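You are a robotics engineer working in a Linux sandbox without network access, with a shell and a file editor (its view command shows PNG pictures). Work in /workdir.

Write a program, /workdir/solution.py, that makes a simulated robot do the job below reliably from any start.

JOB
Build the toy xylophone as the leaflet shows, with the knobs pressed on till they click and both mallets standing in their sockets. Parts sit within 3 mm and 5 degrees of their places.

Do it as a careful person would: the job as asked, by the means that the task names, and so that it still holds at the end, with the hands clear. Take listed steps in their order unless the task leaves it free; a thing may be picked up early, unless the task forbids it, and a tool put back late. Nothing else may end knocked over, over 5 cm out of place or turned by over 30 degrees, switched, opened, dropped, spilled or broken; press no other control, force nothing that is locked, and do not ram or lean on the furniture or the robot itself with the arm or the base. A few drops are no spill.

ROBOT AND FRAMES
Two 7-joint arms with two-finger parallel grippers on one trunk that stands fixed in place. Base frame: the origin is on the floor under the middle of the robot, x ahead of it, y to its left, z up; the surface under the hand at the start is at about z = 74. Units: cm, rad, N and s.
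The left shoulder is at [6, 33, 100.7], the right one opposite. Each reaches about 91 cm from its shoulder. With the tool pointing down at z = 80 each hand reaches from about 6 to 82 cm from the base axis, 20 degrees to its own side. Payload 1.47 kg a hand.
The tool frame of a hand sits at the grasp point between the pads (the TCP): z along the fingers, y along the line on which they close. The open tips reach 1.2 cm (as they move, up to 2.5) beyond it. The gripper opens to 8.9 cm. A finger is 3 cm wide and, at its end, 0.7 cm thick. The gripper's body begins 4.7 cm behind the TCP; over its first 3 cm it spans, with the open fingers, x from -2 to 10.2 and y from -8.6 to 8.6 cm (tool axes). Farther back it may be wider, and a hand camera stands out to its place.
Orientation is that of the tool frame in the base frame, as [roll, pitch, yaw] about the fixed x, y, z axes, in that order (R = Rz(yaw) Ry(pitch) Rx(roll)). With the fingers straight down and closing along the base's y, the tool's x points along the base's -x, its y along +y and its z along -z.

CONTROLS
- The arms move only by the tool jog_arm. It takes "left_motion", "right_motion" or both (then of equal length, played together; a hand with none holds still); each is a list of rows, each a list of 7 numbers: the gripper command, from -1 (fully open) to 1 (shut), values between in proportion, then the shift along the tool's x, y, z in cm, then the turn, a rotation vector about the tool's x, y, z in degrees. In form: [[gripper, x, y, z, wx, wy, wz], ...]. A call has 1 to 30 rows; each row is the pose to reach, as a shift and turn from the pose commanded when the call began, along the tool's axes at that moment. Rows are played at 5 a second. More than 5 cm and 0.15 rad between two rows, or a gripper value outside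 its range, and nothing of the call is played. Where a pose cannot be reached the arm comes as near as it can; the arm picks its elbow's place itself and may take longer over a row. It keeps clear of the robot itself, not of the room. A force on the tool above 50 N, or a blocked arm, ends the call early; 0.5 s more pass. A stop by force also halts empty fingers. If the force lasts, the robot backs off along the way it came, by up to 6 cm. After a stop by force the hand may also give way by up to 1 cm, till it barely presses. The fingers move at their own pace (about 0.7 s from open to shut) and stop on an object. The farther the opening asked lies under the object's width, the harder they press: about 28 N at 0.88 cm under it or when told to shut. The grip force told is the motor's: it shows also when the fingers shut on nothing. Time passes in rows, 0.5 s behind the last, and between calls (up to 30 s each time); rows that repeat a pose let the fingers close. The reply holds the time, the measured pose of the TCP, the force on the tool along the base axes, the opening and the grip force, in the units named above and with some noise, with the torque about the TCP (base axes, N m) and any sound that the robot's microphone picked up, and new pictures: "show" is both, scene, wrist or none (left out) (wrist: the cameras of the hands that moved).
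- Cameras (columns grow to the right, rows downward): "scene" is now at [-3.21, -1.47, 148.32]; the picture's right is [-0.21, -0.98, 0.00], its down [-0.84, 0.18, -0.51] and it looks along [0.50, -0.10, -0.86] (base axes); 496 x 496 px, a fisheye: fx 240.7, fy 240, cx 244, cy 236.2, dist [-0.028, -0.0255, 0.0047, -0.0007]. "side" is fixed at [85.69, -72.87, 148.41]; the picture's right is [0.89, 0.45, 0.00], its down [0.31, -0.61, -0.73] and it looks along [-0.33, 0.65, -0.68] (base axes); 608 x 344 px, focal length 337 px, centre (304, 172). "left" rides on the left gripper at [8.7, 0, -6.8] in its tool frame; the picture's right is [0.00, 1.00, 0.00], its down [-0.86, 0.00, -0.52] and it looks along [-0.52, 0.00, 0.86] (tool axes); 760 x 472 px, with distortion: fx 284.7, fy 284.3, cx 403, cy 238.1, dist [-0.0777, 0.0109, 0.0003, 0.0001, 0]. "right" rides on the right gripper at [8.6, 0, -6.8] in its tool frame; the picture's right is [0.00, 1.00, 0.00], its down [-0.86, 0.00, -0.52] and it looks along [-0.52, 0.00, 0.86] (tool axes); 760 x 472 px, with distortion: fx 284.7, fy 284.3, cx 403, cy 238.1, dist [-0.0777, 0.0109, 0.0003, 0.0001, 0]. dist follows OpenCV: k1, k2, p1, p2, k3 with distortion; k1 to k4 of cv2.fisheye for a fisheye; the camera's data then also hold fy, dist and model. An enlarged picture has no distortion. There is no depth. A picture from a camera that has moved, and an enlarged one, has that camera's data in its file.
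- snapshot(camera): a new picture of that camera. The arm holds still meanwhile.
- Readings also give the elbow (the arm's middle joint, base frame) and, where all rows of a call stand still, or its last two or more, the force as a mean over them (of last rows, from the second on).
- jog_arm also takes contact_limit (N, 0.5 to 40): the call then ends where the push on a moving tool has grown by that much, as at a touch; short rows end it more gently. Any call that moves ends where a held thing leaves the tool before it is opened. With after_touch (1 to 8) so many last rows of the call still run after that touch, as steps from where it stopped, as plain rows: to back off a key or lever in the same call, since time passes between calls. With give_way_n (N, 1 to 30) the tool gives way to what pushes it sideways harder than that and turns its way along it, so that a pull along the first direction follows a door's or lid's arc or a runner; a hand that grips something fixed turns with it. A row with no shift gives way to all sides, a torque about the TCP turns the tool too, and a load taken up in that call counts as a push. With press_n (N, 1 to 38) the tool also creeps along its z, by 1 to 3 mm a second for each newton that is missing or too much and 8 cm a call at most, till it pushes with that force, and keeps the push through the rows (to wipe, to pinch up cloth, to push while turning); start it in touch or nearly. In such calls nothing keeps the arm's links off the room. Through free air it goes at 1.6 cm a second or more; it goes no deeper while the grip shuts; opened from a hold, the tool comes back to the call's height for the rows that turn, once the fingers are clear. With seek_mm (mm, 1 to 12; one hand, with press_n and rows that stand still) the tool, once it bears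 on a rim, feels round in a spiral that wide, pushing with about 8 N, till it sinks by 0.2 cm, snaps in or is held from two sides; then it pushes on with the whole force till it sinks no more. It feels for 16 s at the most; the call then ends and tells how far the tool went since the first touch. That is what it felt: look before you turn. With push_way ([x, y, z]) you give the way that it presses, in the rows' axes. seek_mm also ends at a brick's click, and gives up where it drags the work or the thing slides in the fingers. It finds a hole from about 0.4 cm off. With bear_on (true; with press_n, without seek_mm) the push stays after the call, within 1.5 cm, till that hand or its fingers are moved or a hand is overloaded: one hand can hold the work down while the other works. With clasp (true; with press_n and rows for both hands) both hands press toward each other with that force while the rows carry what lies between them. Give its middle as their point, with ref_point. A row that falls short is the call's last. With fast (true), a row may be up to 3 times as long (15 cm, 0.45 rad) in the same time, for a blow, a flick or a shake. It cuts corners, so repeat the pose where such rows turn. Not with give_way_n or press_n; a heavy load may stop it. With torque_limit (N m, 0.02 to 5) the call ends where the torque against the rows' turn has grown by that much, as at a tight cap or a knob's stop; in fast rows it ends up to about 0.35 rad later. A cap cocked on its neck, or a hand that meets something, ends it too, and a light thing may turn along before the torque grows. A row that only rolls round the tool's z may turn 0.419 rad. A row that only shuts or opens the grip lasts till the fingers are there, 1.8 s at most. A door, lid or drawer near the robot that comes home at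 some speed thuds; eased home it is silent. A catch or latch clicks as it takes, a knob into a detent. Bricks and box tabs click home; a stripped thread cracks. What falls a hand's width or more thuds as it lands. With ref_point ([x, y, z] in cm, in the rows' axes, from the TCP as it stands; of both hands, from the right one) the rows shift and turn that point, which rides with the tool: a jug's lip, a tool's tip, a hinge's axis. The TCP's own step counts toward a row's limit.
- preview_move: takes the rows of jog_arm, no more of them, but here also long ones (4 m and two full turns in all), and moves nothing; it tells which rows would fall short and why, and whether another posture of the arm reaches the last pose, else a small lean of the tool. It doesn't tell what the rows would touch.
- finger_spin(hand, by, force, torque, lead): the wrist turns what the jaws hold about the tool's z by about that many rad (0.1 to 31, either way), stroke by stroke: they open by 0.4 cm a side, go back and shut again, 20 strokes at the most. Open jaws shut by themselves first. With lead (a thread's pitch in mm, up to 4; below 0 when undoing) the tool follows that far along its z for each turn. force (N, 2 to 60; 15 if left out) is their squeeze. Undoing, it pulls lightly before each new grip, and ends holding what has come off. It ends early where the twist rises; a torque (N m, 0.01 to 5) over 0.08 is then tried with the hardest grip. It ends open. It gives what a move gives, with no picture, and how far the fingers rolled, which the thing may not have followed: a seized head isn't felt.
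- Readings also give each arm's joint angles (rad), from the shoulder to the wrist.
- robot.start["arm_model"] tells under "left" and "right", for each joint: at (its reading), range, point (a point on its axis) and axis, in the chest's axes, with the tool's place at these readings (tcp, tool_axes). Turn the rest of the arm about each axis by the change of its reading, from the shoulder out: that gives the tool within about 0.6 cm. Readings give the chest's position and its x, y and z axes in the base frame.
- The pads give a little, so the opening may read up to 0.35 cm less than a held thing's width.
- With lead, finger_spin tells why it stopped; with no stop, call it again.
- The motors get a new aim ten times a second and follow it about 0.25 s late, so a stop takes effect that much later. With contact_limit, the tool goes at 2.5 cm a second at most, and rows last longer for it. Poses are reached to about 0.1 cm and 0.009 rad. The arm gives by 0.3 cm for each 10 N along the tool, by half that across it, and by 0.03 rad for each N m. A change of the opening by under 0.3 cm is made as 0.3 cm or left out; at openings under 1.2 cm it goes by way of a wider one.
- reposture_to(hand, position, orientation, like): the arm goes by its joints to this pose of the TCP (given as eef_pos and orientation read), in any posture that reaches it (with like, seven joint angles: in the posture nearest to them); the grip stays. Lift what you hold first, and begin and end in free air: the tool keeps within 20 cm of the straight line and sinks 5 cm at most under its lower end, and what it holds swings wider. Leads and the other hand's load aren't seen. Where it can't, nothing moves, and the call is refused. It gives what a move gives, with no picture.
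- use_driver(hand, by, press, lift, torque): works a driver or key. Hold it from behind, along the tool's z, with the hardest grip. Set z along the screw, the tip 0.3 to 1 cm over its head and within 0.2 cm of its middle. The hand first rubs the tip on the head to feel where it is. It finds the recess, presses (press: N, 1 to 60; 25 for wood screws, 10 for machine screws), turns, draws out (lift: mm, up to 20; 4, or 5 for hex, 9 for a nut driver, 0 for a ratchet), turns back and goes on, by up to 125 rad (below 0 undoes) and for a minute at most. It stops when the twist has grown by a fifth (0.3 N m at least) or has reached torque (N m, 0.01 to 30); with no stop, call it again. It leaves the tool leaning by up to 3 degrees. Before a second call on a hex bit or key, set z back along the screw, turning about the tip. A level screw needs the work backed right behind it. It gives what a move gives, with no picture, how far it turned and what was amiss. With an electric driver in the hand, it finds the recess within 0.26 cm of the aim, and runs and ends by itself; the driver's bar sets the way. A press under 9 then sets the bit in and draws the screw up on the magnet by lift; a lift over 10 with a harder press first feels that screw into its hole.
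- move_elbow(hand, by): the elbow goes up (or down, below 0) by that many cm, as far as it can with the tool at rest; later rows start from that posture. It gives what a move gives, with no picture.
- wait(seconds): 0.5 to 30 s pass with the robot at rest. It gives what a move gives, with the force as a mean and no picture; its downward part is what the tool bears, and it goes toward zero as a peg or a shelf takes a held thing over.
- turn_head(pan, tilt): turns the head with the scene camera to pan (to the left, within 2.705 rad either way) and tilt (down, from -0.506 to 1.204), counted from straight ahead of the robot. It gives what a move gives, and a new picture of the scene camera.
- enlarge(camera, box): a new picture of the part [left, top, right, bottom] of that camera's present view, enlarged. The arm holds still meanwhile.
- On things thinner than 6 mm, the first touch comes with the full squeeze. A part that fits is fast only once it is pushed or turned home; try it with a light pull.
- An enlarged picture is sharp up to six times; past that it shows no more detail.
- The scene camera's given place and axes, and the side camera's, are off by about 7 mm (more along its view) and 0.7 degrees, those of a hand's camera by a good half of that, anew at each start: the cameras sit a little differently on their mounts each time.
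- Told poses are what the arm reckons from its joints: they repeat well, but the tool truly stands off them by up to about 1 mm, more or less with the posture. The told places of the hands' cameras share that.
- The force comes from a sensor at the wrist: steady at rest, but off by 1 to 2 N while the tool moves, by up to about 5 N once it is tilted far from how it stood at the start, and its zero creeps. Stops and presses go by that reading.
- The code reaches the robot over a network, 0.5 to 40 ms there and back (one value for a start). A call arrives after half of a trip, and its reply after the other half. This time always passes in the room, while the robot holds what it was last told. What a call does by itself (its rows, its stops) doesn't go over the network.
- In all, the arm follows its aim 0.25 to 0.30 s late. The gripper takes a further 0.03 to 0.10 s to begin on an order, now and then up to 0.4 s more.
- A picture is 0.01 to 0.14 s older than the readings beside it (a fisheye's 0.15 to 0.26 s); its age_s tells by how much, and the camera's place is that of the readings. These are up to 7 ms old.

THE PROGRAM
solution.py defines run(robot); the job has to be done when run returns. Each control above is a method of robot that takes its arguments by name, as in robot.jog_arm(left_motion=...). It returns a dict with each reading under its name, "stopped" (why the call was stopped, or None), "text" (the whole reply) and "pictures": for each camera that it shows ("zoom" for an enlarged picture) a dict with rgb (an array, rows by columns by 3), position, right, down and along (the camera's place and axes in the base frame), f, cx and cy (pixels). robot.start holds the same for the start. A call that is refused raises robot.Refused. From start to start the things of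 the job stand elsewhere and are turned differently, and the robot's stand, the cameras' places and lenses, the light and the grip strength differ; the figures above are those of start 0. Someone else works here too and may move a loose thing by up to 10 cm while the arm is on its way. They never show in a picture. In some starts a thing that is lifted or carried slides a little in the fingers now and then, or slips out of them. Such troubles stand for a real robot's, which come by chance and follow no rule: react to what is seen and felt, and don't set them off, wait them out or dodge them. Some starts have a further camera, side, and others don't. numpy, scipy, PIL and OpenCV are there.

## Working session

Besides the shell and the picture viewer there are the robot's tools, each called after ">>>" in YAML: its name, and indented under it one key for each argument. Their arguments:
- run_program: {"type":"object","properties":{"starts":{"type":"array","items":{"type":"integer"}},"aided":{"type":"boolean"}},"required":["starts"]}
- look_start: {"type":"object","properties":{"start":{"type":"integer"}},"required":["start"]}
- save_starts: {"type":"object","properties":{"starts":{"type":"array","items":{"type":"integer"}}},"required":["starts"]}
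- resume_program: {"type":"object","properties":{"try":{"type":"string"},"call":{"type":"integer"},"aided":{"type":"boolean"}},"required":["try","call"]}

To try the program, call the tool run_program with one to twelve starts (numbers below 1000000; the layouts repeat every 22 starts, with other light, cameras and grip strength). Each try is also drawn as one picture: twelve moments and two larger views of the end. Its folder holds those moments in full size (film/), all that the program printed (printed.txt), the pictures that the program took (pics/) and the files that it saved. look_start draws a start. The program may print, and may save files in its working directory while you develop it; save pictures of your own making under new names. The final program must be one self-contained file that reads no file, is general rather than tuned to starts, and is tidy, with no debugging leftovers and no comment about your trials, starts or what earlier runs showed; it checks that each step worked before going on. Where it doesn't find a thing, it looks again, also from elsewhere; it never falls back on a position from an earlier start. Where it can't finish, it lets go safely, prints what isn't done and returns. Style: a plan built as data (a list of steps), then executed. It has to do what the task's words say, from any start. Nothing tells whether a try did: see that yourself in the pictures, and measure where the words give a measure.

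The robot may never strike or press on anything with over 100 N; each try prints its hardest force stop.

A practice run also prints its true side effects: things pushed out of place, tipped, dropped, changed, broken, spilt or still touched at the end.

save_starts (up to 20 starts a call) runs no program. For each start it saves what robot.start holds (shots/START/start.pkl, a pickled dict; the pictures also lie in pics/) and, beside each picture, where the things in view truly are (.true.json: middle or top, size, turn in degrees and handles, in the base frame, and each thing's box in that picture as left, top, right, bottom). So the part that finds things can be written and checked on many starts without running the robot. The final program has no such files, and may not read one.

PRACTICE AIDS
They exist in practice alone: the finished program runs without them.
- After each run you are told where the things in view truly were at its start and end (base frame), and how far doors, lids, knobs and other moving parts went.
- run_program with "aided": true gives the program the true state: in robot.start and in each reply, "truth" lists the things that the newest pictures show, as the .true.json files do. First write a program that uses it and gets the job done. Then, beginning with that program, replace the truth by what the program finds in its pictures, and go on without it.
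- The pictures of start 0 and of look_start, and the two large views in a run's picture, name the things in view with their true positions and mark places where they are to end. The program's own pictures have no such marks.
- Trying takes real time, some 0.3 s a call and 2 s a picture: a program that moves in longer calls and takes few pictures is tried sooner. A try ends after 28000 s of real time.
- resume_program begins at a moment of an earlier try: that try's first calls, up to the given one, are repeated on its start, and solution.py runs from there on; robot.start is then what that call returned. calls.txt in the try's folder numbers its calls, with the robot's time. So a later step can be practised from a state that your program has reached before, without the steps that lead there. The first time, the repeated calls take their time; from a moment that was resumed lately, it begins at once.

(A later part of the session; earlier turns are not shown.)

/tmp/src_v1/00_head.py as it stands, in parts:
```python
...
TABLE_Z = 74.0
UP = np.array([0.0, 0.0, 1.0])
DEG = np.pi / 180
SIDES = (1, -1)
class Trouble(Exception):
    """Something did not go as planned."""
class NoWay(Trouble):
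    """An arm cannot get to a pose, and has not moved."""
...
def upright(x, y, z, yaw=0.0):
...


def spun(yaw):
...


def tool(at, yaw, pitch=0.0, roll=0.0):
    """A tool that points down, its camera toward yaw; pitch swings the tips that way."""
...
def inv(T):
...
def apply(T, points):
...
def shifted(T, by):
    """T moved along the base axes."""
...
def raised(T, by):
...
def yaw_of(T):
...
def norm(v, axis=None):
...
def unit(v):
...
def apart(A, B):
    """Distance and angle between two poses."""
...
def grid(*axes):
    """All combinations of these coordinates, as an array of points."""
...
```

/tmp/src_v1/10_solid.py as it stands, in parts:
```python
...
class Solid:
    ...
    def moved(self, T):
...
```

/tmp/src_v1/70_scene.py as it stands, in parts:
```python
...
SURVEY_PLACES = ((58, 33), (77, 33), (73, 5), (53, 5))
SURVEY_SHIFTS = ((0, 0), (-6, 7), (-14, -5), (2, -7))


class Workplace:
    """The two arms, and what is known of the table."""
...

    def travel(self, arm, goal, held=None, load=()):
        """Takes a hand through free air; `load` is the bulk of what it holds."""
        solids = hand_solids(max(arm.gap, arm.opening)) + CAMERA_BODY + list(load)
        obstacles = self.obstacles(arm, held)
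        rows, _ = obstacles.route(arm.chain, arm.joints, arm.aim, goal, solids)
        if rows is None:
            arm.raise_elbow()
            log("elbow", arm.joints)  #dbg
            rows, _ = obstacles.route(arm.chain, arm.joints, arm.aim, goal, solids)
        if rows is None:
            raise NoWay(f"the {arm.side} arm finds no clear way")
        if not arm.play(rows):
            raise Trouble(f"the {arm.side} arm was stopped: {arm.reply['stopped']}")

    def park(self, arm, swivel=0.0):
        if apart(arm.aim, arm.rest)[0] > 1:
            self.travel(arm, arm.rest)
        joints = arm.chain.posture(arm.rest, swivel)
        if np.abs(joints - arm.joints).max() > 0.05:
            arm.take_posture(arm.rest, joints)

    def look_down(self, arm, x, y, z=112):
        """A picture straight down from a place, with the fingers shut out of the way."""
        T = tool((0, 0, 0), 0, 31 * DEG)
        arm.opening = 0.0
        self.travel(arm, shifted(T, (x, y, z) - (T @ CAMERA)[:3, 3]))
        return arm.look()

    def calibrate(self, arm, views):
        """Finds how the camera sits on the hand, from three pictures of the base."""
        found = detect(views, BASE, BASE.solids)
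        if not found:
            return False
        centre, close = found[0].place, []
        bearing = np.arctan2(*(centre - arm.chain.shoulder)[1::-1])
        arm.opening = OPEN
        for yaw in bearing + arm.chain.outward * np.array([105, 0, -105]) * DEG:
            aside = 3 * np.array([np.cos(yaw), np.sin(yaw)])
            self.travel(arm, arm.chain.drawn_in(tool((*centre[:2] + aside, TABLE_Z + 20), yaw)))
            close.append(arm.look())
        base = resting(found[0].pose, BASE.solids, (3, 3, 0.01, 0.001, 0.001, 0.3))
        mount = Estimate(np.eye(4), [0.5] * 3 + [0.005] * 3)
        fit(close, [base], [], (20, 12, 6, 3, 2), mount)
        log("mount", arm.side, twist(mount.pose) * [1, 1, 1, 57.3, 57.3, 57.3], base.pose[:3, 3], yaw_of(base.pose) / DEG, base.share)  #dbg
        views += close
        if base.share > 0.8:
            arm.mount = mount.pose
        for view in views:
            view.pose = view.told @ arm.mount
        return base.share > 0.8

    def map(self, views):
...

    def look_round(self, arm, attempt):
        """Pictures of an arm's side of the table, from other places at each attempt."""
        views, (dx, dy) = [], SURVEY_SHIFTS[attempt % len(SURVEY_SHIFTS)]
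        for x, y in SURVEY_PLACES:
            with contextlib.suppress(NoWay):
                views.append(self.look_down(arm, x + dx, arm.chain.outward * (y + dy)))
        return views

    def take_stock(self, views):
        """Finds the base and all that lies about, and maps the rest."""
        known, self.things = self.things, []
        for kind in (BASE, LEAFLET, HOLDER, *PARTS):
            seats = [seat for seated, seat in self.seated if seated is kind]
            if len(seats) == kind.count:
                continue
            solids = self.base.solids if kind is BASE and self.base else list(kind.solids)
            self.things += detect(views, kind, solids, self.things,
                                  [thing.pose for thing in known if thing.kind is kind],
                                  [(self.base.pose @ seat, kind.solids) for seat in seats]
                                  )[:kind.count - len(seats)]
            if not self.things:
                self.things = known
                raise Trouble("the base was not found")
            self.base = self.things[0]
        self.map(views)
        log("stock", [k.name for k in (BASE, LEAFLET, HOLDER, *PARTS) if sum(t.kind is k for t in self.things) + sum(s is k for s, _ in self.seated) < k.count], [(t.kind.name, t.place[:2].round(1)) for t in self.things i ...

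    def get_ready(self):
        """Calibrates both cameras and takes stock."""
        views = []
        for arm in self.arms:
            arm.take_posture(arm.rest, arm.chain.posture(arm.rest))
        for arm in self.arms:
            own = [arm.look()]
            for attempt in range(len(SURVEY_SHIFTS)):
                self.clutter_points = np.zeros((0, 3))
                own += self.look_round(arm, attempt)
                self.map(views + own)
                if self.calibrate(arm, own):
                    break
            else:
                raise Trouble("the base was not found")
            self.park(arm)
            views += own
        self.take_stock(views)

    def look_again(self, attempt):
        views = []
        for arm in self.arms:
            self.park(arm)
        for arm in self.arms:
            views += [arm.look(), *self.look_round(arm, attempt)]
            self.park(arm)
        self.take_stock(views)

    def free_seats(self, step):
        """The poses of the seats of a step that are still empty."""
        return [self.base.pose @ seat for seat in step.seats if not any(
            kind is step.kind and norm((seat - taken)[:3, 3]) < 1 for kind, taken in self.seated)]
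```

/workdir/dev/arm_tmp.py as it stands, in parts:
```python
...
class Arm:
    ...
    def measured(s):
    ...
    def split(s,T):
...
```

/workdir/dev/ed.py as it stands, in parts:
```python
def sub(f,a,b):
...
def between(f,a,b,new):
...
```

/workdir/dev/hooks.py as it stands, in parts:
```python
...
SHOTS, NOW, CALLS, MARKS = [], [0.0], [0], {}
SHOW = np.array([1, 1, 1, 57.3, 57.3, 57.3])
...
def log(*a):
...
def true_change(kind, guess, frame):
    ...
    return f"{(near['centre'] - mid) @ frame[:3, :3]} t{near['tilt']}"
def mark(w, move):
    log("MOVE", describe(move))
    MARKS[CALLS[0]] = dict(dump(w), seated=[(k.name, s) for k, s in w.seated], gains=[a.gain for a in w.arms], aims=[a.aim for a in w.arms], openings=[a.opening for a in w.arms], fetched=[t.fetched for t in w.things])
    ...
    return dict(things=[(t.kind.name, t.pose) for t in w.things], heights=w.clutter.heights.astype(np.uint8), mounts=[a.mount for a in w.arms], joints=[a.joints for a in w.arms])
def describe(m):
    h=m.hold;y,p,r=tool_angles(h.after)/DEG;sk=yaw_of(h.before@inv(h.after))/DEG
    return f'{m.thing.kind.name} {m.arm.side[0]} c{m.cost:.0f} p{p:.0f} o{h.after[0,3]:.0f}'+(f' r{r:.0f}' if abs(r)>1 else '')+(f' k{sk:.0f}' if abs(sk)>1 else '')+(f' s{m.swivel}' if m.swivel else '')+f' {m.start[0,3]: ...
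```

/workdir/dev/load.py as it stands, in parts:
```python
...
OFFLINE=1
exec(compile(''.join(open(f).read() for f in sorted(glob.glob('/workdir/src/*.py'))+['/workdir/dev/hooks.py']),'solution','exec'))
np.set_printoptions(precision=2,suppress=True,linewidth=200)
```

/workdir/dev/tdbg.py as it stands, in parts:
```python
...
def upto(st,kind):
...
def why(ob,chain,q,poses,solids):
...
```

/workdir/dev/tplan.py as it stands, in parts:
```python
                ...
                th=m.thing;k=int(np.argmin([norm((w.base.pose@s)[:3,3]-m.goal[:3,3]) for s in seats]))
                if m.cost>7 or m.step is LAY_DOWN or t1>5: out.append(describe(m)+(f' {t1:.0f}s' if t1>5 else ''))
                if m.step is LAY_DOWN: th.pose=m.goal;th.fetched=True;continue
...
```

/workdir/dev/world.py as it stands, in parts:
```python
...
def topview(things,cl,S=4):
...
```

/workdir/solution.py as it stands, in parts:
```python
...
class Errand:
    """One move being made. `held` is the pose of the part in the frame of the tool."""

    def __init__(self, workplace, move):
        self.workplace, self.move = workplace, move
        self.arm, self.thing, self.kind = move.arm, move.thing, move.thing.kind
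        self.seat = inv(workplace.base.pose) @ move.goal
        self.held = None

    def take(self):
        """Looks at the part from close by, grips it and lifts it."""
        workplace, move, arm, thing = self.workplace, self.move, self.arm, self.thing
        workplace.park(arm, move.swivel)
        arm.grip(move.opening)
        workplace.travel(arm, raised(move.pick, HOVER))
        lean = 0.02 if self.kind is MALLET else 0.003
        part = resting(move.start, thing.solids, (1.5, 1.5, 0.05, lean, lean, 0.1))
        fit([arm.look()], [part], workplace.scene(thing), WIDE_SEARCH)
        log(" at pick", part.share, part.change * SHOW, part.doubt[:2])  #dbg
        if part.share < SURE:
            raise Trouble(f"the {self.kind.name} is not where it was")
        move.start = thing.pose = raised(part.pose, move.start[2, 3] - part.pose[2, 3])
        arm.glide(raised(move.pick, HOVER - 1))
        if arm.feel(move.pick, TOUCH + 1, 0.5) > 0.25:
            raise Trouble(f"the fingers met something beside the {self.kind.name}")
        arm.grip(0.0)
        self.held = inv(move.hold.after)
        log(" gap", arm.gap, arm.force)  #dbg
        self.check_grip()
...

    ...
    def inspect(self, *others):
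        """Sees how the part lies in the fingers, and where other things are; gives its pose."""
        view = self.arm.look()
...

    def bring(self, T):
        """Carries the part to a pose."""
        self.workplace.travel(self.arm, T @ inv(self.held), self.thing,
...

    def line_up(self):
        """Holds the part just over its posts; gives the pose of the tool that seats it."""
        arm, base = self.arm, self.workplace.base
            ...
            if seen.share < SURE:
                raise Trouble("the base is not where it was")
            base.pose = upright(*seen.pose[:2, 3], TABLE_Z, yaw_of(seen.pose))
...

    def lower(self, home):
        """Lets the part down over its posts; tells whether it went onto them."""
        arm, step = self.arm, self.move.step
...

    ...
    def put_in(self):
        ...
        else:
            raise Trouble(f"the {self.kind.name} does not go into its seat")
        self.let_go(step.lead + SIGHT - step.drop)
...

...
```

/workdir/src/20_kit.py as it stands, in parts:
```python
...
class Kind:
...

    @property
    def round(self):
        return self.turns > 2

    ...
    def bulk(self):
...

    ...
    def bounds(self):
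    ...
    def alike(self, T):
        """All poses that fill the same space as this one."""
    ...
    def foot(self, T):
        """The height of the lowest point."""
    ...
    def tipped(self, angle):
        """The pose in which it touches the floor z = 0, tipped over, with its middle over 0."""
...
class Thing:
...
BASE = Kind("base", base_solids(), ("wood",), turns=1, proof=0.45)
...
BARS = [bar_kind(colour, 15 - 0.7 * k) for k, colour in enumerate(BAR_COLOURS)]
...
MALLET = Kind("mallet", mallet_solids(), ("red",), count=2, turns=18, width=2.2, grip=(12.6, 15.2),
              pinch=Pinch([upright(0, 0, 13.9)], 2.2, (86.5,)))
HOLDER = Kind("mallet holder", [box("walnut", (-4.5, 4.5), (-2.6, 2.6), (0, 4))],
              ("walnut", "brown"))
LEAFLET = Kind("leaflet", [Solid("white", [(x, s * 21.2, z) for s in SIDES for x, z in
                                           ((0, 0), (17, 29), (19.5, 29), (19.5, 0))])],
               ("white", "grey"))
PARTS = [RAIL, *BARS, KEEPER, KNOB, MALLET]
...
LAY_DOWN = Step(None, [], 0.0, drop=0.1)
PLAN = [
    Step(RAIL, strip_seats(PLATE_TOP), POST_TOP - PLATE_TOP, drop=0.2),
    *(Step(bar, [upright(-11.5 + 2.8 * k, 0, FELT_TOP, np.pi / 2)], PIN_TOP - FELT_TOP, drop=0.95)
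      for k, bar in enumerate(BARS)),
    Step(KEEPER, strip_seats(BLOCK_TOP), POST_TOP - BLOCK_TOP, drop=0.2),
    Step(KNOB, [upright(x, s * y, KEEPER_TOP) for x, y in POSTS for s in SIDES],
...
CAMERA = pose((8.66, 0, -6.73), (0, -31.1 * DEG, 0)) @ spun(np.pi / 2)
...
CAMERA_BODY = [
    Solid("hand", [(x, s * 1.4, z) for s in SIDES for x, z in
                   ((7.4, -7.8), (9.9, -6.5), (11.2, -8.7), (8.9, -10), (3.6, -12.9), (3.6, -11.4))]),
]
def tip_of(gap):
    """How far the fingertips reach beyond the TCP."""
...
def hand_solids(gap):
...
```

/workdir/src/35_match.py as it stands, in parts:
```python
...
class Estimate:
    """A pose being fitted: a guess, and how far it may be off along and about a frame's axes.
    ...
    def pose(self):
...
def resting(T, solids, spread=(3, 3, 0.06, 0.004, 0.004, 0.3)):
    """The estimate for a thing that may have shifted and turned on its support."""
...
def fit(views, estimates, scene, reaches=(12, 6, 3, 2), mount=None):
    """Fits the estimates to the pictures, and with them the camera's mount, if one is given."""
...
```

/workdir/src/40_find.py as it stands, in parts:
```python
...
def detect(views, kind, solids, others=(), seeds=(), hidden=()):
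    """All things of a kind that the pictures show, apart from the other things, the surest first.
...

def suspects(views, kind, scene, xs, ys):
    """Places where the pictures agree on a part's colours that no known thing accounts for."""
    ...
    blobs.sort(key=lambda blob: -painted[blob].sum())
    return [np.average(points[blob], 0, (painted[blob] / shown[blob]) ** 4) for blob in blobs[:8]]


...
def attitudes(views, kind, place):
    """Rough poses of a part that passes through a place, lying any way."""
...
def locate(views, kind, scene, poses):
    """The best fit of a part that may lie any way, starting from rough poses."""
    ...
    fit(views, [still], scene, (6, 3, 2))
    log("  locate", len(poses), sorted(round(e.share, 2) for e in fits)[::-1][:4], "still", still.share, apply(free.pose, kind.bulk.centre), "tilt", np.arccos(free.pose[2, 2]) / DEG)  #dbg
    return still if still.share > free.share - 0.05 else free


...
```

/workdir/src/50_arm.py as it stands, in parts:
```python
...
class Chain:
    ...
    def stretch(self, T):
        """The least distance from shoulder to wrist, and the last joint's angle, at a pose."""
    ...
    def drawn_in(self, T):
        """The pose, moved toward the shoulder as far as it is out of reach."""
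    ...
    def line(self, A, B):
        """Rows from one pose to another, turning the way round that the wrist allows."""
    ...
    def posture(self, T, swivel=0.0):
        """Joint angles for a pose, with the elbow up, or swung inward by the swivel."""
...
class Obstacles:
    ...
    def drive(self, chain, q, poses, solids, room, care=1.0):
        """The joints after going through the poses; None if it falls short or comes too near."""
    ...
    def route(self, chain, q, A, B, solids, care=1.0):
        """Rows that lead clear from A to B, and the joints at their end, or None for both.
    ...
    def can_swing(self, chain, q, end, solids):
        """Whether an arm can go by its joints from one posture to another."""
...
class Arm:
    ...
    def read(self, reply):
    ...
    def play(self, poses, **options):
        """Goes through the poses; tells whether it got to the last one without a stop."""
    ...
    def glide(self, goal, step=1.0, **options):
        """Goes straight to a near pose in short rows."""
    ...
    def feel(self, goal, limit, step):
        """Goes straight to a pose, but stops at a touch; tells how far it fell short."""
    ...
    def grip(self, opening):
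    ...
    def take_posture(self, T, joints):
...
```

```bash
cd /workdir && cat > /tmp/e.py <<'EOF'
exec(open('/workdir/dev/ed.py').read())
f='src/70_scene.py'
sub(f,'''SURVEY_SHIFTS = ((0, 0), (-6, 7), (-14, -5), (2, -7))
''','''SURVEY_SHIFTS = ((0, 0), (-6, 7), (-14, -5), (2, -7))
STUDY_SHIFTS = ((-12, 0), (-3, 11), (2, 0), (-3, -11))
WORK_AREA = np.arange(22, 101, 0.6), np.arange(-62, 66, 0.6)
''')
between(f,'''    def travel(self''','''    def calibrate(self''','''    def travel(self, arm, goal, held=None, load=()):
        """Takes a hand through free air; `load` is the bulk of what it holds."""
        solids = hand_solids(max(arm.gap, arm.opening)) + CAMERA_BODY + list(load)
        obstacles = self.obstacles(arm, held)
        for care in (1, 0.6, 0.2):
            rows, _ = obstacles.route(arm.chain, arm.joints, arm.aim, goal, solids, care)
            if rows:
                if care < 1: log("  care", care)  #dbg
                if not arm.play(rows):
                    raise Trouble(f"the {arm.side} arm was stopped: {arm.reply['stopped']}")
                return
        raise NoWay(f"the {arm.side} arm finds no clear way")

    def park(self, arm, swivel=0.0):
        """Takes an arm to its place of rest, by its joints if the hand finds no way."""
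        joints = arm.chain.posture(arm.rest, swivel)
        try:
            if apart(arm.aim, arm.rest)[0] > 1:
                self.travel(arm, arm.rest)
        except NoWay:
            solids = hand_solids(arm.gap) + CAMERA_BODY
            log("  swing", arm.side, arm.joints)  #dbg
            while not self.obstacles(arm).can_swing(arm.chain, arm.joints, joints, solids):
                if arm.aim[2, 3] > arm.rest[2, 3]:
                    raise
                self.travel(arm, arm.chain.drawn_in(shifted(arm.aim, (-1, 0, 3))))
        if np.abs(joints - arm.joints).max() > 0.05:
            arm.take_posture(arm.rest, joints)

    def look_down(self, arm, x, y, heights=(112,)):
        """A picture straight down, with the fingers shut out of the way; none if out of reach."""
        T = tool((0, 0, 0), 0, 31 * DEG)
        arm.opening = 0.0
        for z in heights:
            with contextlib.suppress(NoWay):
                self.travel(arm, arm.chain.drawn_in(shifted(T, (x, y, z) - (T @ CAMERA)[:3, 3])))
                return [arm.look()]
        return []

''')
between(f,'''    def look_round(self''','''    def get_ready(self''','''    def look_round(self, arm, attempt):
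        """Pictures of an arm's side of the table, from other places at each attempt."""
        dx, dy = SURVEY_SHIFTS[attempt % len(SURVEY_SHIFTS)]
        return [view for x, y in SURVEY_PLACES
                for view in self.look_down(arm, x + dx, arm.chain.outward * (y + dy))]

    def take_stock(self, views):
        """Finds the base and all that stands upright on the table."""
        known, self.things = self.things, []
        for kind in (BASE, LEAFLET, HOLDER, *PARTS):
            if not self.missing(kind):
                continue
            solids = self.base.solids if kind is BASE and self.base else list(kind.solids)
            self.things += detect(
                views, kind, solids, self.things,
                [thing.pose for thing in known if thing.kind is kind and thing.tidy],
                [(self.base.pose @ seat, kind.solids) for seated, seat in self.seated
                 if seated is kind])[:self.missing(kind)]
            if not self.things:
                self.things = known
                raise Trouble("the base was not found")
            self.base = self.things[0]
        log("stock", [k.name for k in (BASE, LEAFLET, HOLDER, *PARTS) if self.missing(k)], "base", self.base.share, [(t.kind.name, t.place[:2].round(1)) for t in self.things if known and not any(o.kind is t.kind and norm(o.place - t.place) < 1 for o in known)])  #dbg

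''')
between(f,'''        self.take_stock(views)

    def look_again''',None,'''        self.take_stock(views)
        self.map(views)

    def study(self, kind, place, guess, survey):
        """Looks at a place from all round; gives the best fit of a part that lies there any way."""
        arm = self.arms[int(place[1] < 0)]
        close = [view for dx, dy in STUDY_SHIFTS
                 for view in self.look_down(arm, place[0] + dx, place[1] + dy, (98, 104))]
        self.park(arm)
        views = nearest(close + survey, place)
        around = [at + np.arange(-3, 3, 0.3) for at in place[:2]]
        place = (suspects(views, kind, self.scene(), *around) + [place])[0]
        return locate(views, kind, self.scene(), [guess, *attitudes(views, kind, place)])

    def search(self, step, survey, guesses):
        """Looks for the missing parts of a step on the table and on the xylophone."""
        kind, leads = step.kind, []
        starts = [(apply(T, kind.bulk.centre), [T]) for T in guesses + self.free_seats(step)]
        starts += [(place, attitudes(nearest(survey, place), kind, place))
                   for place in suspects(survey, kind, self.scene(), *WORK_AREA)]
        for place, poses in starts:
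            if poses:
                leads.append((locate(nearest(survey, place), kind, self.scene(), poses), place))
        leads.sort(key=lambda lead: -lead[0].share)
        log(" leads", [(round(e.share, 2), p.round(0)) for e, p in leads])  #dbg
        studied = []
        for lead, place in leads:
            if not self.missing(kind) or len(studied) > 2:
                break
            rough = Thing(kind, lead.pose, kind.solids)
            if rough.among(studied + self.things):
                continue
            studied.append(rough)
            part = self.study(kind, rough.place if lead.share > 0.4 else place, lead.pose, survey)
            thing = Thing(kind, part.pose, kind.solids)
            log(" study", place, "share", part.share, thing.place, "tilt", np.arccos(min(1, part.pose[2, 2])) / DEG, "yaw", yaw_of(part.pose) / DEG, "tidy", thing.tidy, true_of(kind, thing.place))  #dbg
            if part.share > kind.proof and not thing.among(self.things):
                self.things.append(thing)

    def look_again(self, step, attempt, doubted=None):
        """Looks the table over anew; of this step's parts it trusts only those that lie as before."""
        survey = []
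        for arm in self.arms:
            self.park(arm)
        for arm in self.arms:
            survey += [arm.look(), *self.look_round(arm, attempt)]
            self.park(arm)
        trusted = [thing for thing in self.things if thing.tidy and thing is not doubted]
        self.take_stock(survey)
        new = [thing for thing in self.things if thing.kind is step.kind and not thing.among(trusted)]
        self.things = [thing for thing in self.things if thing not in new]
        self.map(survey)
        if self.missing(step.kind):
            self.search(step, survey, [thing.pose for thing in new])
            self.map(survey)

    def missing(self, kind):
        """How many things of a kind are neither fitted nor found."""
        return (kind.count - sum(thing.kind is kind for thing in self.things)
                - sum(seated is kind for seated, _ in self.seated))

    def free_seats(self, step):
        """The poses of the seats of a step that are still empty."""
        return [self.base.pose @ seat for seat in step.seats if not any(
            kind is step.kind and norm((seat - taken)[:3, 3]) < 1 for kind, taken in self.seated)]

    def book(self, thing, seat):
        """From now on a part belongs to the base."""
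        self.things.remove(thing)
        self.seated.append((thing.kind, seat))
        self.base.solids += [solid.moved(seat) for solid in thing.solids]


''')
f='src/20_kit.py'
sub(f,'''    @property
    def skin(self):
        return apply(self.pose''','''    def among(self, things):
        """Whether one of these things is of its kind and at its place."""
        return any(other.kind is self.kind and norm(other.place - self.place) < 1 for other in things)

    @property
    def skin(self):
        return apply(self.pose''')
f='src/40_find.py'
sub(f,'''def suspects(''','''def nearest(views, place):
    return sorted(views, key=lambda view: norm(view.eye - place))[:4]


def suspects(''')
sub(f,'for blob in blobs[:8]]','for blob in blobs[:12]]')
sub(f,'''    log("  locate",''','''    if VERBOSE: log("  locate",''')
sub('dev/hooks.py','def mark(w','''VERBOSE = False
def true_of(kind, place):
    for shot in SHOTS[::-1][:4]:
        truth = shot.get("truth")
        if not truth: return ""
        truth = truth["things"] if isinstance(truth, dict) else truth
        for t in truth:
            if kind.name in t["name"] and norm(t["centre"] - place) < 6: return f"true {t['centre']} t{t['tilt']} y{t['yaw']}"
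    return "-"
def mark(w''')
EOF
python3 /tmp/e.py
cat > src/75_plan.py <<'EOF'
# ---------------------------------------------------------------- choosing a way to carry a part

HOVER = 6.0                 # the distance from which the hand looks at a part before it takes it
SIGHT = 3.0                 # the height over its posts at which a part is first lined up
SWIVELS = (0.0, 0.35, 0.7, -0.35)
SLACKS = (1.4, 0.8)         # how much wider than a part the fingers open to take it
RELEASE_SLACK = 0.7
LEAST_ROOM = 0.15
EASY = 9.0                  # a move that costs more is better made by way of a bare spot


@dataclass
class Hold:
    """How the hand takes a part: poses of the tool in the frame of the part.

    A skewed hand turns the part as it shuts, from the pose `before` to the pose `after`."""
    cost: float
    before: np.ndarray
    after: np.ndarray
    width: float            # between the pads, once they are shut
    span: float             # between the pads, as they meet the part
    slant: float = 1.0      # the hand comes and goes straight up (0), or aslant as it points (1)


def top_hold(kind, cost, offset, pitch, roll=0.0, skew=0.0, slant=1.0):
    """A hold on the sides of an upright part."""
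    tip, half = tip_of(kind.width), kind.width / 2
    T = pose(turn=(roll, 0, 0)) @ tool((0, 0, 0), 0, pitch)
    pad = apply(T, grid(np.linspace(-1.5, 1.5, 16), [0], np.linspace(tip - 4.2, tip, 22)))
    lowest = kind.grip[0] if not roll else 0.1 + (half + 0.68) * abs(np.sin(roll))
    lift = lowest - pad[:, 2].min()
    patch = pad[pad[:, 2] + lift < kind.grip[1]]
    T = shifted(T, (*-patch.mean(0)[:2], lift))
    span = kind.width / np.cos(skew) + (np.ptp(patch[:, 0]) + 0.4) * abs(np.tan(skew))
    return Hold(cost, upright(offset, 0, 0, skew) @ T, pose((offset, 0, 0)) @ T, kind.width, span,
                slant)


def square_holds(kind):
    """Holds that are true enough to seat a part, and in which the camera sees an end of it."""
    holds = [top_hold(kind, 0.25 * rank + 0.6 * (pitch / 15) ** 2, offset, pitch * DEG, slant=0.0)
             for rank, offset in enumerate(kind.offsets) for pitch in (0, 10, 20, 30, 40)]
    ends = [(s * (kind.bounds[1, 0] - 0.4), 0, kind.bounds[1, 2]) for s in SIDES]
    return [hold for hold in holds if kind.round or any(
        -0.8 < down / ahead < 0.6 for _, down, ahead in apply(inv(hold.after @ CAMERA), ends))]


def rough_holds(kind):
    """Holds that will do to fetch a part from a far or cramped place."""
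    holds = []
    rolls = (0,) if kind.round else (0, 10, -10, 18, -18)[:5 if kind.width < 2 else 3]
    skews = (0,) if kind.round else (0, 12, -12, 24, -24, 36, -36, 48, -48)
    for pitch, roll, skew in itertools.product(range(-20, 61, 10), rolls, skews):
        reach = max(kind.bounds[1, 0] - 1.1 - kind.width / 2 * abs(np.tan(skew * DEG)), 0)
        cost = (pitch / 35) ** 2 + abs(roll) / 4 + (abs(skew) / 10) ** 1.3
        holds += [top_hold(kind, cost + abs(offset) / 4, offset, *np.radians([pitch, roll, skew]))
                  for offset in np.linspace(-reach, reach, 2 * int(reach / 1.5) + 1)]
    return holds


def pinch_holds(kind, pitches=range(0, 360, 15), sideways=(0, -0.6, 0.6, -1.1, 1.1)):
    """Holds for a toppled part, which may lie near the edge or the end of the pads."""
    width = kind.pinch.width
    return [Hold(abs(aside) + 3 * (0.8 - depth), T, T, width, width)
            for place, pitch, aside, depth in itertools.product(
                kind.pinch.places, pitches, sideways, (0.8, 0.5))
            for T in [place @ tool((0, 0, 0), 0, pitch * DEG)
                      @ pose((aside, 0, depth - tip_of(width)))]]


@dataclass
class Move:
    """A way to carry a thing from the pose `start` to the pose `goal`."""
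    cost: float
    arm: Arm
    hold: Hold
    thing: Thing
    start: np.ndarray
    opening: float
    goal: np.ndarray = None
    step: Step = None
    swivel: float = 0.0

    def pick(self, back=0.0):
        """The pose of the tool as it takes the part, or so far back on its way there."""
        T = self.start @ self.hold.before
        return shifted(T, back * unit(UP - self.hold.slant * T[:3, 2]))

    @property
    def place(self):
        return raised(self.goal @ self.hold.after, self.step.drop)


def withdrawn(T, step):
    """Where the tool goes after it has let go of a part at the pose T."""
    return T @ pose((0, 0, -SIGHT)) if step is LAY_DOWN else raised(T, step.lead + SIGHT - step.drop)


def hand_cost(arm, obstacles, T, opening):
    """How awkward and how cramped a pose of the hand is; infinite where it is impossible."""
    if not -0.75 < T[2, 0] < 0.97 or abs(T[2, 1]) > -1.15 * T[2, 2]:
        return np.inf
    strain = max(arm.chain.strain(T), arm.chain.strain(raised(T, HOVER)))
    if strain == np.inf:
        return strain
    room = obstacles.room(T, hand_solids(opening) + CAMERA_BODY)
    return strain + 1 + T[2, 2] + 1.2 / room if room > LEAST_ROOM else np.inf


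def akin(A, B):
    distance, angle = apart(A, B)
    return distance < 2.5 and angle < 9 * DEG


class Planner:
    """Finds moves that the arms can make without touching anything, as things stand now.

    After several setbacks it gives the less handy holds a chance, too."""

    def __init__(self, workplace, setbacks=0):
        self.arms = workplace.arms
        self.obstacles = functools.lru_cache(maxsize=None)(workplace.obstacles)
        self.dice, self.whim = np.random.default_rng(setbacks), np.clip(setbacks - 1, 0, 3)

    def picks(self, arm, hold, things):
        """The ways to take one of the things with this hold."""
        for thing in things:
            for T in thing.kind.alike(thing.pose):
                cost, opening = min(
                    (hand_cost(arm, self.obstacles(arm), T @ hold.before, hold.span + slack) - slack,
                     hold.span + slack) for slack in SLACKS)
                if cost < np.inf:
                    cost += hold.cost + self.whim * self.dice.random()
                    yield Move(cost, arm, hold, thing, T, opening)

    def places(self, arm, hold, things, goals, step):
        """The goals at which a part, so held, can be let go, with their costs."""
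        obstacles = self.obstacles(arm, *[thing for thing in things if not thing.tidy])
        costs = [(hand_cost(arm, obstacles, raised(T @ hold.after, step.drop),
                            hold.width + RELEASE_SLACK), T) for T in goals]
        return sorted((place for place in costs if place[0] < np.inf), key=lambda place: place[0])

    def moves(self, things, holds, goals, step):
        """Moves whose two ends are possible, the easiest first."""
        groups = [list(self.picks(arm, hold, things)) for arm in self.arms for hold in holds]
        groups = sorted(filter(None, groups), key=lambda picks: min(pick.cost for pick in picks))
        ends = ((picks, places) for picks in groups[:400]
                if (places := self.places(picks[0].arm, picks[0].hold, things, goals, step)))
        moves = [replace(pick, goal=goal, step=step,
                         cost=pick.cost + cost + 0.01 * norm(goal[:3, 3] - pick.thing.place))
                 for picks, places in itertools.islice(ends, 40)
                 for cost, goal in places[:40] for pick in picks]
        return sorted(moves, key=lambda move: move.cost)

    def rehearse(self, move):
        """Goes through a move in thought, and sets its swivel; tells the pose at which it fails."""
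        arm, chain, hold, step = move.arm, move.arm.chain, move.hold, move.step
        pick, hover, place = move.pick(), move.pick(HOVER), move.place
        above, away = raised(place, step.lead + SIGHT - step.drop), withdrawn(place, step)
        wide = hand_solids(move.opening) + CAMERA_BODY
        narrow = hand_solids(hold.width + RELEASE_SLACK) + CAMERA_BODY
        load = [move.thing.kind.bulk.moved(inv(hold.after))]
        before, after = self.obstacles(arm), self.obstacles(arm, move.thing)
        room = 0.3 if hold.span > hold.width else min(after.room(move.pick(0.1), load) - 0.1, 0.3)
        if hold.slant and any(after.room(move.pick(back), load) < room
                              for back in (0.4, 0.8, 1.5, 2.5, 4, HOVER)):
            return pick
        blame = pick
        for move.swivel in SWIVELS:
            q = before.reach(chain, chain.posture(arm.rest, move.swivel), arm.rest, hover, wide)
            q = before.drive(chain, q, [hover, pick, hover], wide, LEAST_ROOM)
            blame = blame if q is None else place
            q = after.reach(chain, q, hover, above, narrow + load)
            q = after.drive(chain, q, [above, place, away], narrow, LEAST_ROOM)
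            if after.reach(chain, q, away, arm.rest, narrow) is not None:
                return None
        return blame

    def best(self, things, holds, goals, step):
        """The easiest move that takes one of the things to one of the goals, or None."""
        failed = []
        for move in self.moves(things, holds, goals, step)[:3000]:
            if not any(arm is move.arm and (akin(T, move.pick()) or akin(T, move.place))
                       for arm, T in failed):
                failed.append((move.arm, self.rehearse(move)))
                if failed[-1][1] is None:
                    return move
                if len(failed) > 40:
                    break
        return None

    def spots(self, things, holds, seats, step, lean=0.0):
        """Bare places on the table from which a part, lying so, is easily brought to a seat."""
        kind = step.kind
        ways = [(hold.cost + cost, arm, hold) for arm in self.arms for hold in holds
                for cost, _ in self.places(arm, hold, things, seats, step)[:1]]
        yaws = np.arange(12 if lean else 1 if kind.round else 6) * np.pi / 6
        spots = [upright(x, y, TABLE_Z, yaw) @ kind.tipped(lean)
                 for x, y, yaw in grid(np.arange(30, 72, 5), np.arange(-42, 43, 6), yaws)]
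        spine = np.linspace(*kind.bounds * ((0, 0, 1) if kind.round else (1, 0, 0)), 15)
        for _, arm, hold in sorted(ways, key=lambda way: way[0])[:6]:
            obstacles = self.obstacles(arm)
            good = [T for T in spots if apply(T, spine)[:, 0].min() > 25
                    and obstacles.tree.query(apply(T, spine))[0].min() > kind.width / 2 + 2.5
                    and min(hand_cost(arm, obstacles, U @ hold.before, hold.width + SLACKS[0])
                            for U in kind.alike(T)[::max(kind.turns // 6, 1)]) < 1.8 + 2 * lean]
            if good:
                return good
        return []

    def rescue(self, thing, seats, step):
        """A move that brings a fallen part nearer to standing upright on a bare spot.

        A mallet goes into its socket from a spot on which it lies the right way."""
        kind = thing.kind
        if kind is MALLET:
            holds = pinch_holds(kind, (-30, -45), (1.1,))
            return self.best([thing], holds, seats, step) or self.best(
                [thing], pinch_holds(kind),
                self.spots([thing], holds, seats, step, kind.pinch.leans[0] * DEG)[::7], LAY_DOWN)
        spots = self.spots([thing], square_holds(kind), seats, step)
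        spots.sort(key=lambda T: norm(T[:3, 3] - thing.place))
        spots = [T for spot in spots[::len(spots) // 12 + 1]
                 for T in kind.alike(spot)[::max(kind.turns // 6, 1)]]
        ways = [] if thing.toppled else [(rough_holds(kind), 0)]
        for holds, lean in ways + [(pinch_holds(kind), lean) for lean in kind.pinch.leans]:
            goals = [T @ kind.tipped(s * lean * DEG) for T in spots for s in SIDES]
            if move := self.best([thing], holds, goals, LAY_DOWN):
                return move
        return None

    def choose(self, things, seats, step):
        """The next move: a part to its seat, or else to a spot from which that is easier."""
        kind, holds = step.kind, square_holds(step.kind)
        seats = [T for seat in seats for T in kind.alike(seat)]
        for thing in things:
            if not thing.tidy and (move := self.rescue(thing, seats, step)):
                return move
        things = [thing for thing in things if thing.tidy]
        direct = self.best(things, holds, seats, step)
        fresh = [thing for thing in things if not (direct and thing.fetched)]
        if fresh and kind is not MALLET and (direct is None or direct.cost > EASY):
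            spots = [T for spot in self.spots(fresh, holds, seats, step) for T in kind.alike(spot)]
            return self.best(fresh, rough_holds(kind), spots, LAY_DOWN) or direct
        return direct


EOF
cat > src/80_skill.py <<'EOF'
# ---------------------------------------------------------------- handling a part

WIDE_SEARCH = (24, 12, 6, 3, 2)
TOUCH = 3.0                 # N
PUSHES = (10, 20, 30, 40)   # N
CLEAR = 0.7                 # the height over its posts at which a part is lined up at last
NUDGES = (0, 0, 0.15, -0.15)
SEATED = 0.5                # a part that sits no higher than this is on its posts


def misfit(kind, A, B):
    """How far the ends of a part lie apart in two poses: on the level, and in height."""
    ends = kind.bounds * ((0, 0, 1) if kind.round else (1, 0, 0))
    offs = [apply(A, ends) - apply(T, ends) for T in kind.alike(B)]
    return min((norm(off[:, :2], 1).max(), np.abs(off[:, 2]).max()) for off in offs)


def base_estimate(base):
    return resting(base.pose, base.solids, (1, 1, 0.1, 0.003, 0.003, 0.05))


def follow_base(base, seen):
    if seen.share < BASE.proof:
        raise Trouble("the base is not where it was")
    base.pose = upright(*seen.pose[:2, 3], TABLE_Z, yaw_of(seen.pose))


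def press_home(workplace, arm, thing, seat, step, yaw):
    """Feels with shut fingertips that a part is in its seat, and presses it till it clicks."""
    kind, base = thing.kind, workplace.base
    tap = seat @ pose((0 if kind.round else 1.4, 0, kind.bounds[1, 2] + tip_of(0)))
    arm.grip(0.0)
    workplace.travel(arm, tool(apply(base.pose @ tap, 2.5 * UP), yaw))
    seen = base_estimate(base)
    fit([arm.look()], [seen], workplace.scene(base))
    follow_base(base, seen)
    top = tool((base.pose @ tap)[:3, 3], yaw)
    arm.glide(raised(top, 1.5))
    height = arm.feel(raised(top, -SEATED), TOUCH, 0.1) - SEATED
    log(" tap", height, arm.measured[2, 3] - top[2, 3], "base", seen.share, seen.change[:3])  #dbg
    there, clicks = abs(height) < SEATED, arm.clicks
    for push in PUSHES if there and step.click else ():
        arm.feel(raised(arm.aim, -2.9), push, 0.1)
        log(" press", push, arm.measured[2, 3] - top[2, 3], arm.force, arm.gap)  #dbg
        if arm.clicks > clicks:
            break
    arm.glide(raised(top, SIGHT))
    if not there:
        raise Trouble(f"the {kind.name} does not sit right")
    if step.click and arm.clicks == clicks:
        print(f"A {kind.name} was pressed with {PUSHES[-1]} N, but no click was heard.")
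    workplace.book(thing, seat)


class Errand:
    """One move being made. `held` is the pose of the part in the frame of the tool."""

    def __init__(self, workplace, move):
        self.workplace, self.move = workplace, move
        self.arm, self.thing, self.kind = move.arm, move.thing, move.thing.kind
        self.seat = inv(workplace.base.pose) @ move.goal
        self.held = None

    @property
    def holding(self):
        hold = self.move.hold
        return not self.arm.opening and hold.width - 0.5 < self.arm.gap < hold.span + 0.3

    def take(self):
        """Looks at the part from close by, grips it and lifts it."""
        workplace, move, arm, thing = self.workplace, self.move, self.arm, self.thing
        workplace.park(arm, move.swivel)
        arm.grip(move.opening)
        workplace.travel(arm, move.pick(HOVER))
        lean = 0.02 if self.kind is MALLET else 0.003
        part = resting(move.start, thing.solids, (1.5, 1.5, 0.05, lean, lean, 0.1))
        fit([arm.look()], [part], workplace.scene(thing), WIDE_SEARCH)
        log(" at pick", part.share, part.change[:6] * SHOW, part.doubt[:2])  #dbg
        if part.share < self.kind.proof:
            raise Trouble(f"the {self.kind.name} is not where it was")
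        move.start = thing.pose = raised(part.pose, move.start[2, 3] - part.pose[2, 3])
        arm.glide(move.pick(HOVER - 1))
        if arm.feel(move.pick(), TOUCH + 1, 0.5) < 0.25:
            arm.grip(0.0)
        log(" gap", arm.gap, arm.force)  #dbg
        if self.holding:
            self.held = inv(move.hold.after)
        else:
            arm.grip(move.opening)
        arm.glide(move.pick(HOVER), 1.5)
        if not self.holding:
            raise Trouble(f"the fingers did not get hold of the {self.kind.name}")

    def inspect(self, *others):
        """Sees how the part lies in the fingers, and where other things are; gives its pose."""
        hold, view = self.move.hold, self.arm.look()
        guess = view.tool @ inv(hold.after)
        pads = guess @ pose(apply(hold.after, (0, 0, tip_of(hold.width) - 0.5)))
        sways = (0.05 + 0.1 * hold.slant,) * 2 if self.kind is MALLET else (0.005, 0.02)
        part = Estimate(guess, (0.3, 0.15, 0.15, *sways, 0.02), self.thing.solids, pads)
        scene = self.workplace.scene(self.thing, *[self.workplace.base] * len(others))
        fit([view], [part, *others], scene, WIDE_SEARCH)
        log(" held", part.share, part.change[:6] * SHOW, "true", true_change(self.kind, guess, pads), *[x for o in others for x in ("base", o.share, o.change[:3])])  #dbg
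        if not self.holding or part.share < self.kind.proof:
            raise Trouble(f"the {self.kind.name} is not in the fingers as it should be")
        self.held = inv(view.tool) @ part.pose
        return part.pose

    def bring(self, T):
        """Carries the part to a pose."""
        self.workplace.travel(self.arm, T @ inv(self.held), self.thing,
                              [self.kind.bulk.moved(self.held)])

    def line_up(self):
        """Holds the part just over its posts; gives the pose of the tool that seats it."""
        arm, base = self.arm, self.workplace.base
        for look in range(4):
            seen = base_estimate(base)
            part = self.inspect(seen)
            follow_base(base, seen)
            seat = seen.pose @ self.seat
            if self.kind.round:
                seat = seat @ spun(yaw_of(inv(seat) @ part))
            home = seat @ inv(part) @ arm.aim
            error = misfit(self.kind, part, seat)[0]
            log("   misfit", error, "height", part[2, 3] - seat[2, 3])  #dbg
            arm.glide(raised(home, self.move.step.lead + CLEAR))
            if look and error < 0.12:
                break
        return home

    def lower(self, home):
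        """Lets the part down over its posts; tells whether it went onto them."""
        arm, step = self.arm, self.move.step
        goal = raised(home, step.drop)
        f0 = arm.force  #dbg
        short = arm.feel(goal, TOUCH, 0.2)
        log(" lower", short, arm.force - f0)  #dbg
        if short + step.drop > step.lead - 0.45:
            return False
        if short > 0.1 and not step.click:
            short = arm.feel(goal, 10, 0.2)
            log(" lower", short, arm.force - f0)  #dbg
        return short < 0.3

    def let_go(self, step):
        self.arm.grip(self.move.hold.width + RELEASE_SLACK)
        self.held = None
        self.arm.glide(withdrawn(self.arm.aim, step), 1.5)

    def looks_seated(self):
        """Whether a picture shows the part in its seat beyond doubt."""
        base = self.workplace.base
        seen = base_estimate(base)
        part = resting(self.thing.pose, self.thing.solids, (0.5, 0.5, 0.3, 0.02, 0.02, 0.05))
        fit([self.arm.look()], [part, seen], self.workplace.scene(self.thing, base))
        aside, above = misfit(self.kind, part.pose, seen.pose @ self.seat)
        log(" seated", part.share, aside, above, "base", seen.share, seen.change[:3])  #dbg
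        if part.share > self.kind.proof and aside > 0.8:
            raise Trouble(f"the {self.kind.name} lies beside its seat")
        return part.share > self.kind.proof and max(aside, above) < 0.4

    def put_in(self):
        """Puts the part into its seat, and makes sure that it sits there."""
        workplace, arm, step = self.workplace, self.arm, self.move.step
        self.inspect()
        self.bring(raised(workplace.base.pose @ self.seat, step.lead + SIGHT))
        for nudge in NUDGES:
            home = shifted(self.line_up(), nudge * unit(arm.aim[:3, 0] * (1, 1, 0)))
            if nudge:
                arm.glide(raised(home, step.lead + CLEAR))
            if self.lower(home):
                break
            arm.glide(raised(home, step.lead + CLEAR), 0.5)
        else:
            raise Trouble(f"the {self.kind.name} does not go into its seat")
        self.let_go(step)
        self.thing.pose = workplace.base.pose @ self.seat
        if not step.click and self.looks_seated():
            workplace.book(self.thing, self.seat)
        else:
            press_home(workplace, arm, self.thing, self.seat, step, yaw_of(arm.aim))

    def put_down(self, T):
        """Lowers the part till it touches, or to a pose, and lets go of it."""
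        self.arm.feel(raised(T @ inv(self.held), -0.05), TOUCH, 0.4)
        self.thing.pose = self.arm.aim @ self.held
        self.let_go(LAY_DOWN)

    def make(self):
        """Makes the move; tells whether it is known afterwards how the part lies."""
        move, toppled = self.move, self.thing.toppled
        self.take()
        if move.step is LAY_DOWN:
            self.bring(raised(move.goal, SIGHT))
            self.put_down(move.goal)
            self.thing.pose, self.thing.fetched = move.goal, True
        else:
            self.put_in()
        self.workplace.park(self.arm, move.swivel)
        return not (toppled and move.step is LAY_DOWN)

    def give_up(self):
        """If the hand still has the part, it takes it back, or else puts it down where it is."""
        if self.held is None or self.arm.gap < 0.3:
            return
        back = self.move.start
        try:
            self.bring(raised(back, SIGHT + 2 * (self.kind is MALLET)))
        except Trouble:
            back = self.arm.aim @ self.held
            back = raised(back, TABLE_Z - self.kind.foot(back))
        if self.arm.gap > 0.3:
            self.put_down(back)


EOF
cat > src/90_run.py <<'EOF'
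# ---------------------------------------------------------------- the job

PATIENCE = 10               # after so many tries for one seat, the job is given up


def press_if_threaded(workplace, step, things):
    """Finishes a part that has fallen into a seat; tells whether there was one."""
    for thing, seat in itertools.product(things, workplace.free_seats(step)):
        if max(misfit(step.kind, thing.pose, seat)) < SEATED:
            arm = workplace.arms[int(seat[1, 3] < 0)]
            yaw = np.arctan2(*(workplace.base.place - seat[:3, 3])[1::-1])
            press_home(workplace, arm, thing, inv(workplace.base.pose) @ seat, step,
                       np.clip(yaw, -np.pi / 2, np.pi / 2))
            workplace.park(arm)
            return True
    return False


def fill_seat(workplace, step):
    """Fills one seat of a step, looking the table over anew after each setback."""
    seated, setbacks, doubted, sure = len(workplace.seated), 0, None, True
    for _ in range(PATIENCE):
        errand = None
        try:
            if not sure:
                workplace.look_again(step, setbacks - 1, doubted)
            things = [thing for thing in workplace.things if thing.kind is step.kind]
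            if not press_if_threaded(workplace, step, things):
                move = Planner(workplace, setbacks).choose(things, workplace.free_seats(step), step)
                if not move:
                    raise Trouble(f"no {step.kind.name} was found within reach")
                errand, doubted = Errand(workplace, move), move.thing
                mark(workplace, move)  #dbg
                sure = errand.make()
        except Trouble as trouble:
            log("TROUBLE", trouble)  #dbg
            print(f"Setback: {trouble}.")
            setbacks, sure = setbacks + 1, False
            if errand:
                errand.give_up()
        if len(workplace.seated) > seated:
            return
    raise Trouble(f"no {step.kind.name} could be fitted")


def run(robot):
    workplace = Workplace(robot)
    steps = list(PLAN)
    try:
        workplace.get_ready()
        while steps:
            while workplace.free_seats(steps[0]):
                fill_seat(workplace, steps[0])
            del steps[0]
        print("The xylophone is built.")
    except (Trouble, robot.Refused) as trouble:
        print(f"Stopped: {trouble}. Not fitted:", ", ".join(step.kind.name for step in steps))
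    for arm in workplace.arms:
        with contextlib.suppress(Trouble):
            workplace.park(arm)
EOF
sed -i 's/^def describe(m):$/def describe2(m):/; s/describe(m)+/describe2(m)+/' dev/tplan.py
(python3 dev/tplan.py 0 2 6 9 10 12 13 16 > /tmp/p1.txt 2>&1 & python3 dev/tplan.py 1 3 4 5 7 8 11 15 18 20 > /tmp/p2.txt 2>&1; wait); cat /tmp/p1.txt /tmp/p2.txt | cut -c1-600
```

```text
0 13s yell l c8 p39 o-1 r-13 k-12 >65,12 6s
2 16s pink r c6 p30 o-2 >35,-6 10s
6 34s rail r c5 p30 o-0 k-12 >40,-12 6s | oran r c3 p0 o6 >35,-30 6s | purp l c3 p40 o-1 >35,6 14s | pink r c7 p20 o-0
9 18s teal r c8 p20 o-3 r-11 k-12 >40,-24 6s | purp l c7 p20 o-4 | keep r c13 p40 o-2 k48 s0.7 >65,6 6s
10 8s gree l c7 p20 o-2 | teal r c7 p10 o-0 | **blue NONE 2s
12 9s red  l c6 p40 o-7 >60,12 | oran r c7 p20 o-0
13 7s 
16 16s teal r c10 p40 o-5 k12 >40,0 | pink r c13 p29 o3 r12 k24 >35,-18 5s | knob l c7 p30 o-0
1 16s pink r c8 p20 o-0 | keep l c5 p30 o-2 k12 >45,18 9s
3 11s gree l c4 p30 o-4 >45,12 | keep r c7 p30 o3
4 18s blue r c8 p10 o2 | purp l c7 p20 o-4 | knob l c7 p60 o-1 s0.35 >30,-12 11s
5 13s oran r c8 p20 o-4 | pink r c2 p-20 o0 >35,-30 7s
7 16s purp l c5 p0 o0 r10 >30,12 9s
8 10s knob l c5 p50 o-1 s-0.35 >50,12
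11 5s gree l c7 p0 o-4
15 19s rail l c6 p30 o-2 >50,36 6s | pink r c5 p40 o-4 >35,6 6s | knob l c7 p30 o-0 s0.35
18 24s blue r c6 p40 o-1 k-12 >35,0 6s | keep l c4 p30 o-0 k12 >50,12 13s | knob l c9 p40 o-1
20 13s yell l c7 p20 o-0 s0.7 | purp l c9 p50 o-5 k12 >65,12 6s
```

```bash
cd /workdir && grep "MOVE blue" runs/013_start10/log.txt; cat > /tmp/t2.py <<'EOF'
exec(open('/workdir/dev/tdbg.py').read().split("if __name__")[0])
w,s=upto(10,BARS[5]);P=Planner(w);th=[t for t in w.things if t.kind is s.kind];print(th[0].place,yaw_of(th[0].pose)/DEG)
seats=[T for x in w.free_seats(s) for T in s.kind.alike(x)]
sp=[T for x in P.spots(th,square_holds(s.kind),seats,s) for T in s.kind.alike(x)];print(len(sp))
ms=P.moves(th,rough_holds(s.kind),sp,LAY_DOWN);print(len(ms));seen=set()
for m in ms:
    if id(m.hold) in seen: continue
    seen.add(id(m.hold));a=m.arm;after=P.obstacles(a,m.thing);load=[s.kind.bulk.moved(inv(m.hold.after))]
    print(describe(m),[round(after.room(m.pick(b),load),2) for b in (0.1,0.4,0.8,1.5,2.5,4,6)],a.chain.stretch(m.pick())[0].round(1),why(P.obstacles(a),a.chain,a.chain.posture(a.rest),a.chain.line(a.rest,m.pick(6))+[m.pick()],hand_solids(m.opening)))
Image.fromarray(topview(w.things,w.clutter)).save('dev/a.png')
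EOF
python3 /tmp/t2.py | cut -c1-220 | head -20
```

```text
[436|c213|s63] MOVE blue bar r c15 p20 o0 r-11 k-36 86,-27 LAY >45,-24
[500|c244|s74] MOVE blue bar r c9 p29 o-2 r-12 88,-30 LAY >45,-24
[542|c258|s76] MOVE blue bar r c6 p0 o-0 45,-24 >45,6
[ 86.27 -27.28  74.5 ] 63.07595341688535
362
120
blue bar r c11 p49 o-3 r15 k-12 86,-27 LAY >60,-12 [1.5, 1.5, 1.5, 1.5, 1.5, 1.5, 1.5] 63.9 hand9/15
blue bar r c15 p20 o0 r-11 k-36 86,-27 LAY >45,-24 [1.5, 1.5, 1.5, 1.5, 1.5, 1.5, 1.5] 64.1 hand11/16
blue bar r c18 p20 o-2 r-11 k-48 86,-27 LAY >45,-24 [1.5, 1.5, 1.5, 1.5, 1.5, 1.5, 1.5] 63.6 hand13/15
```

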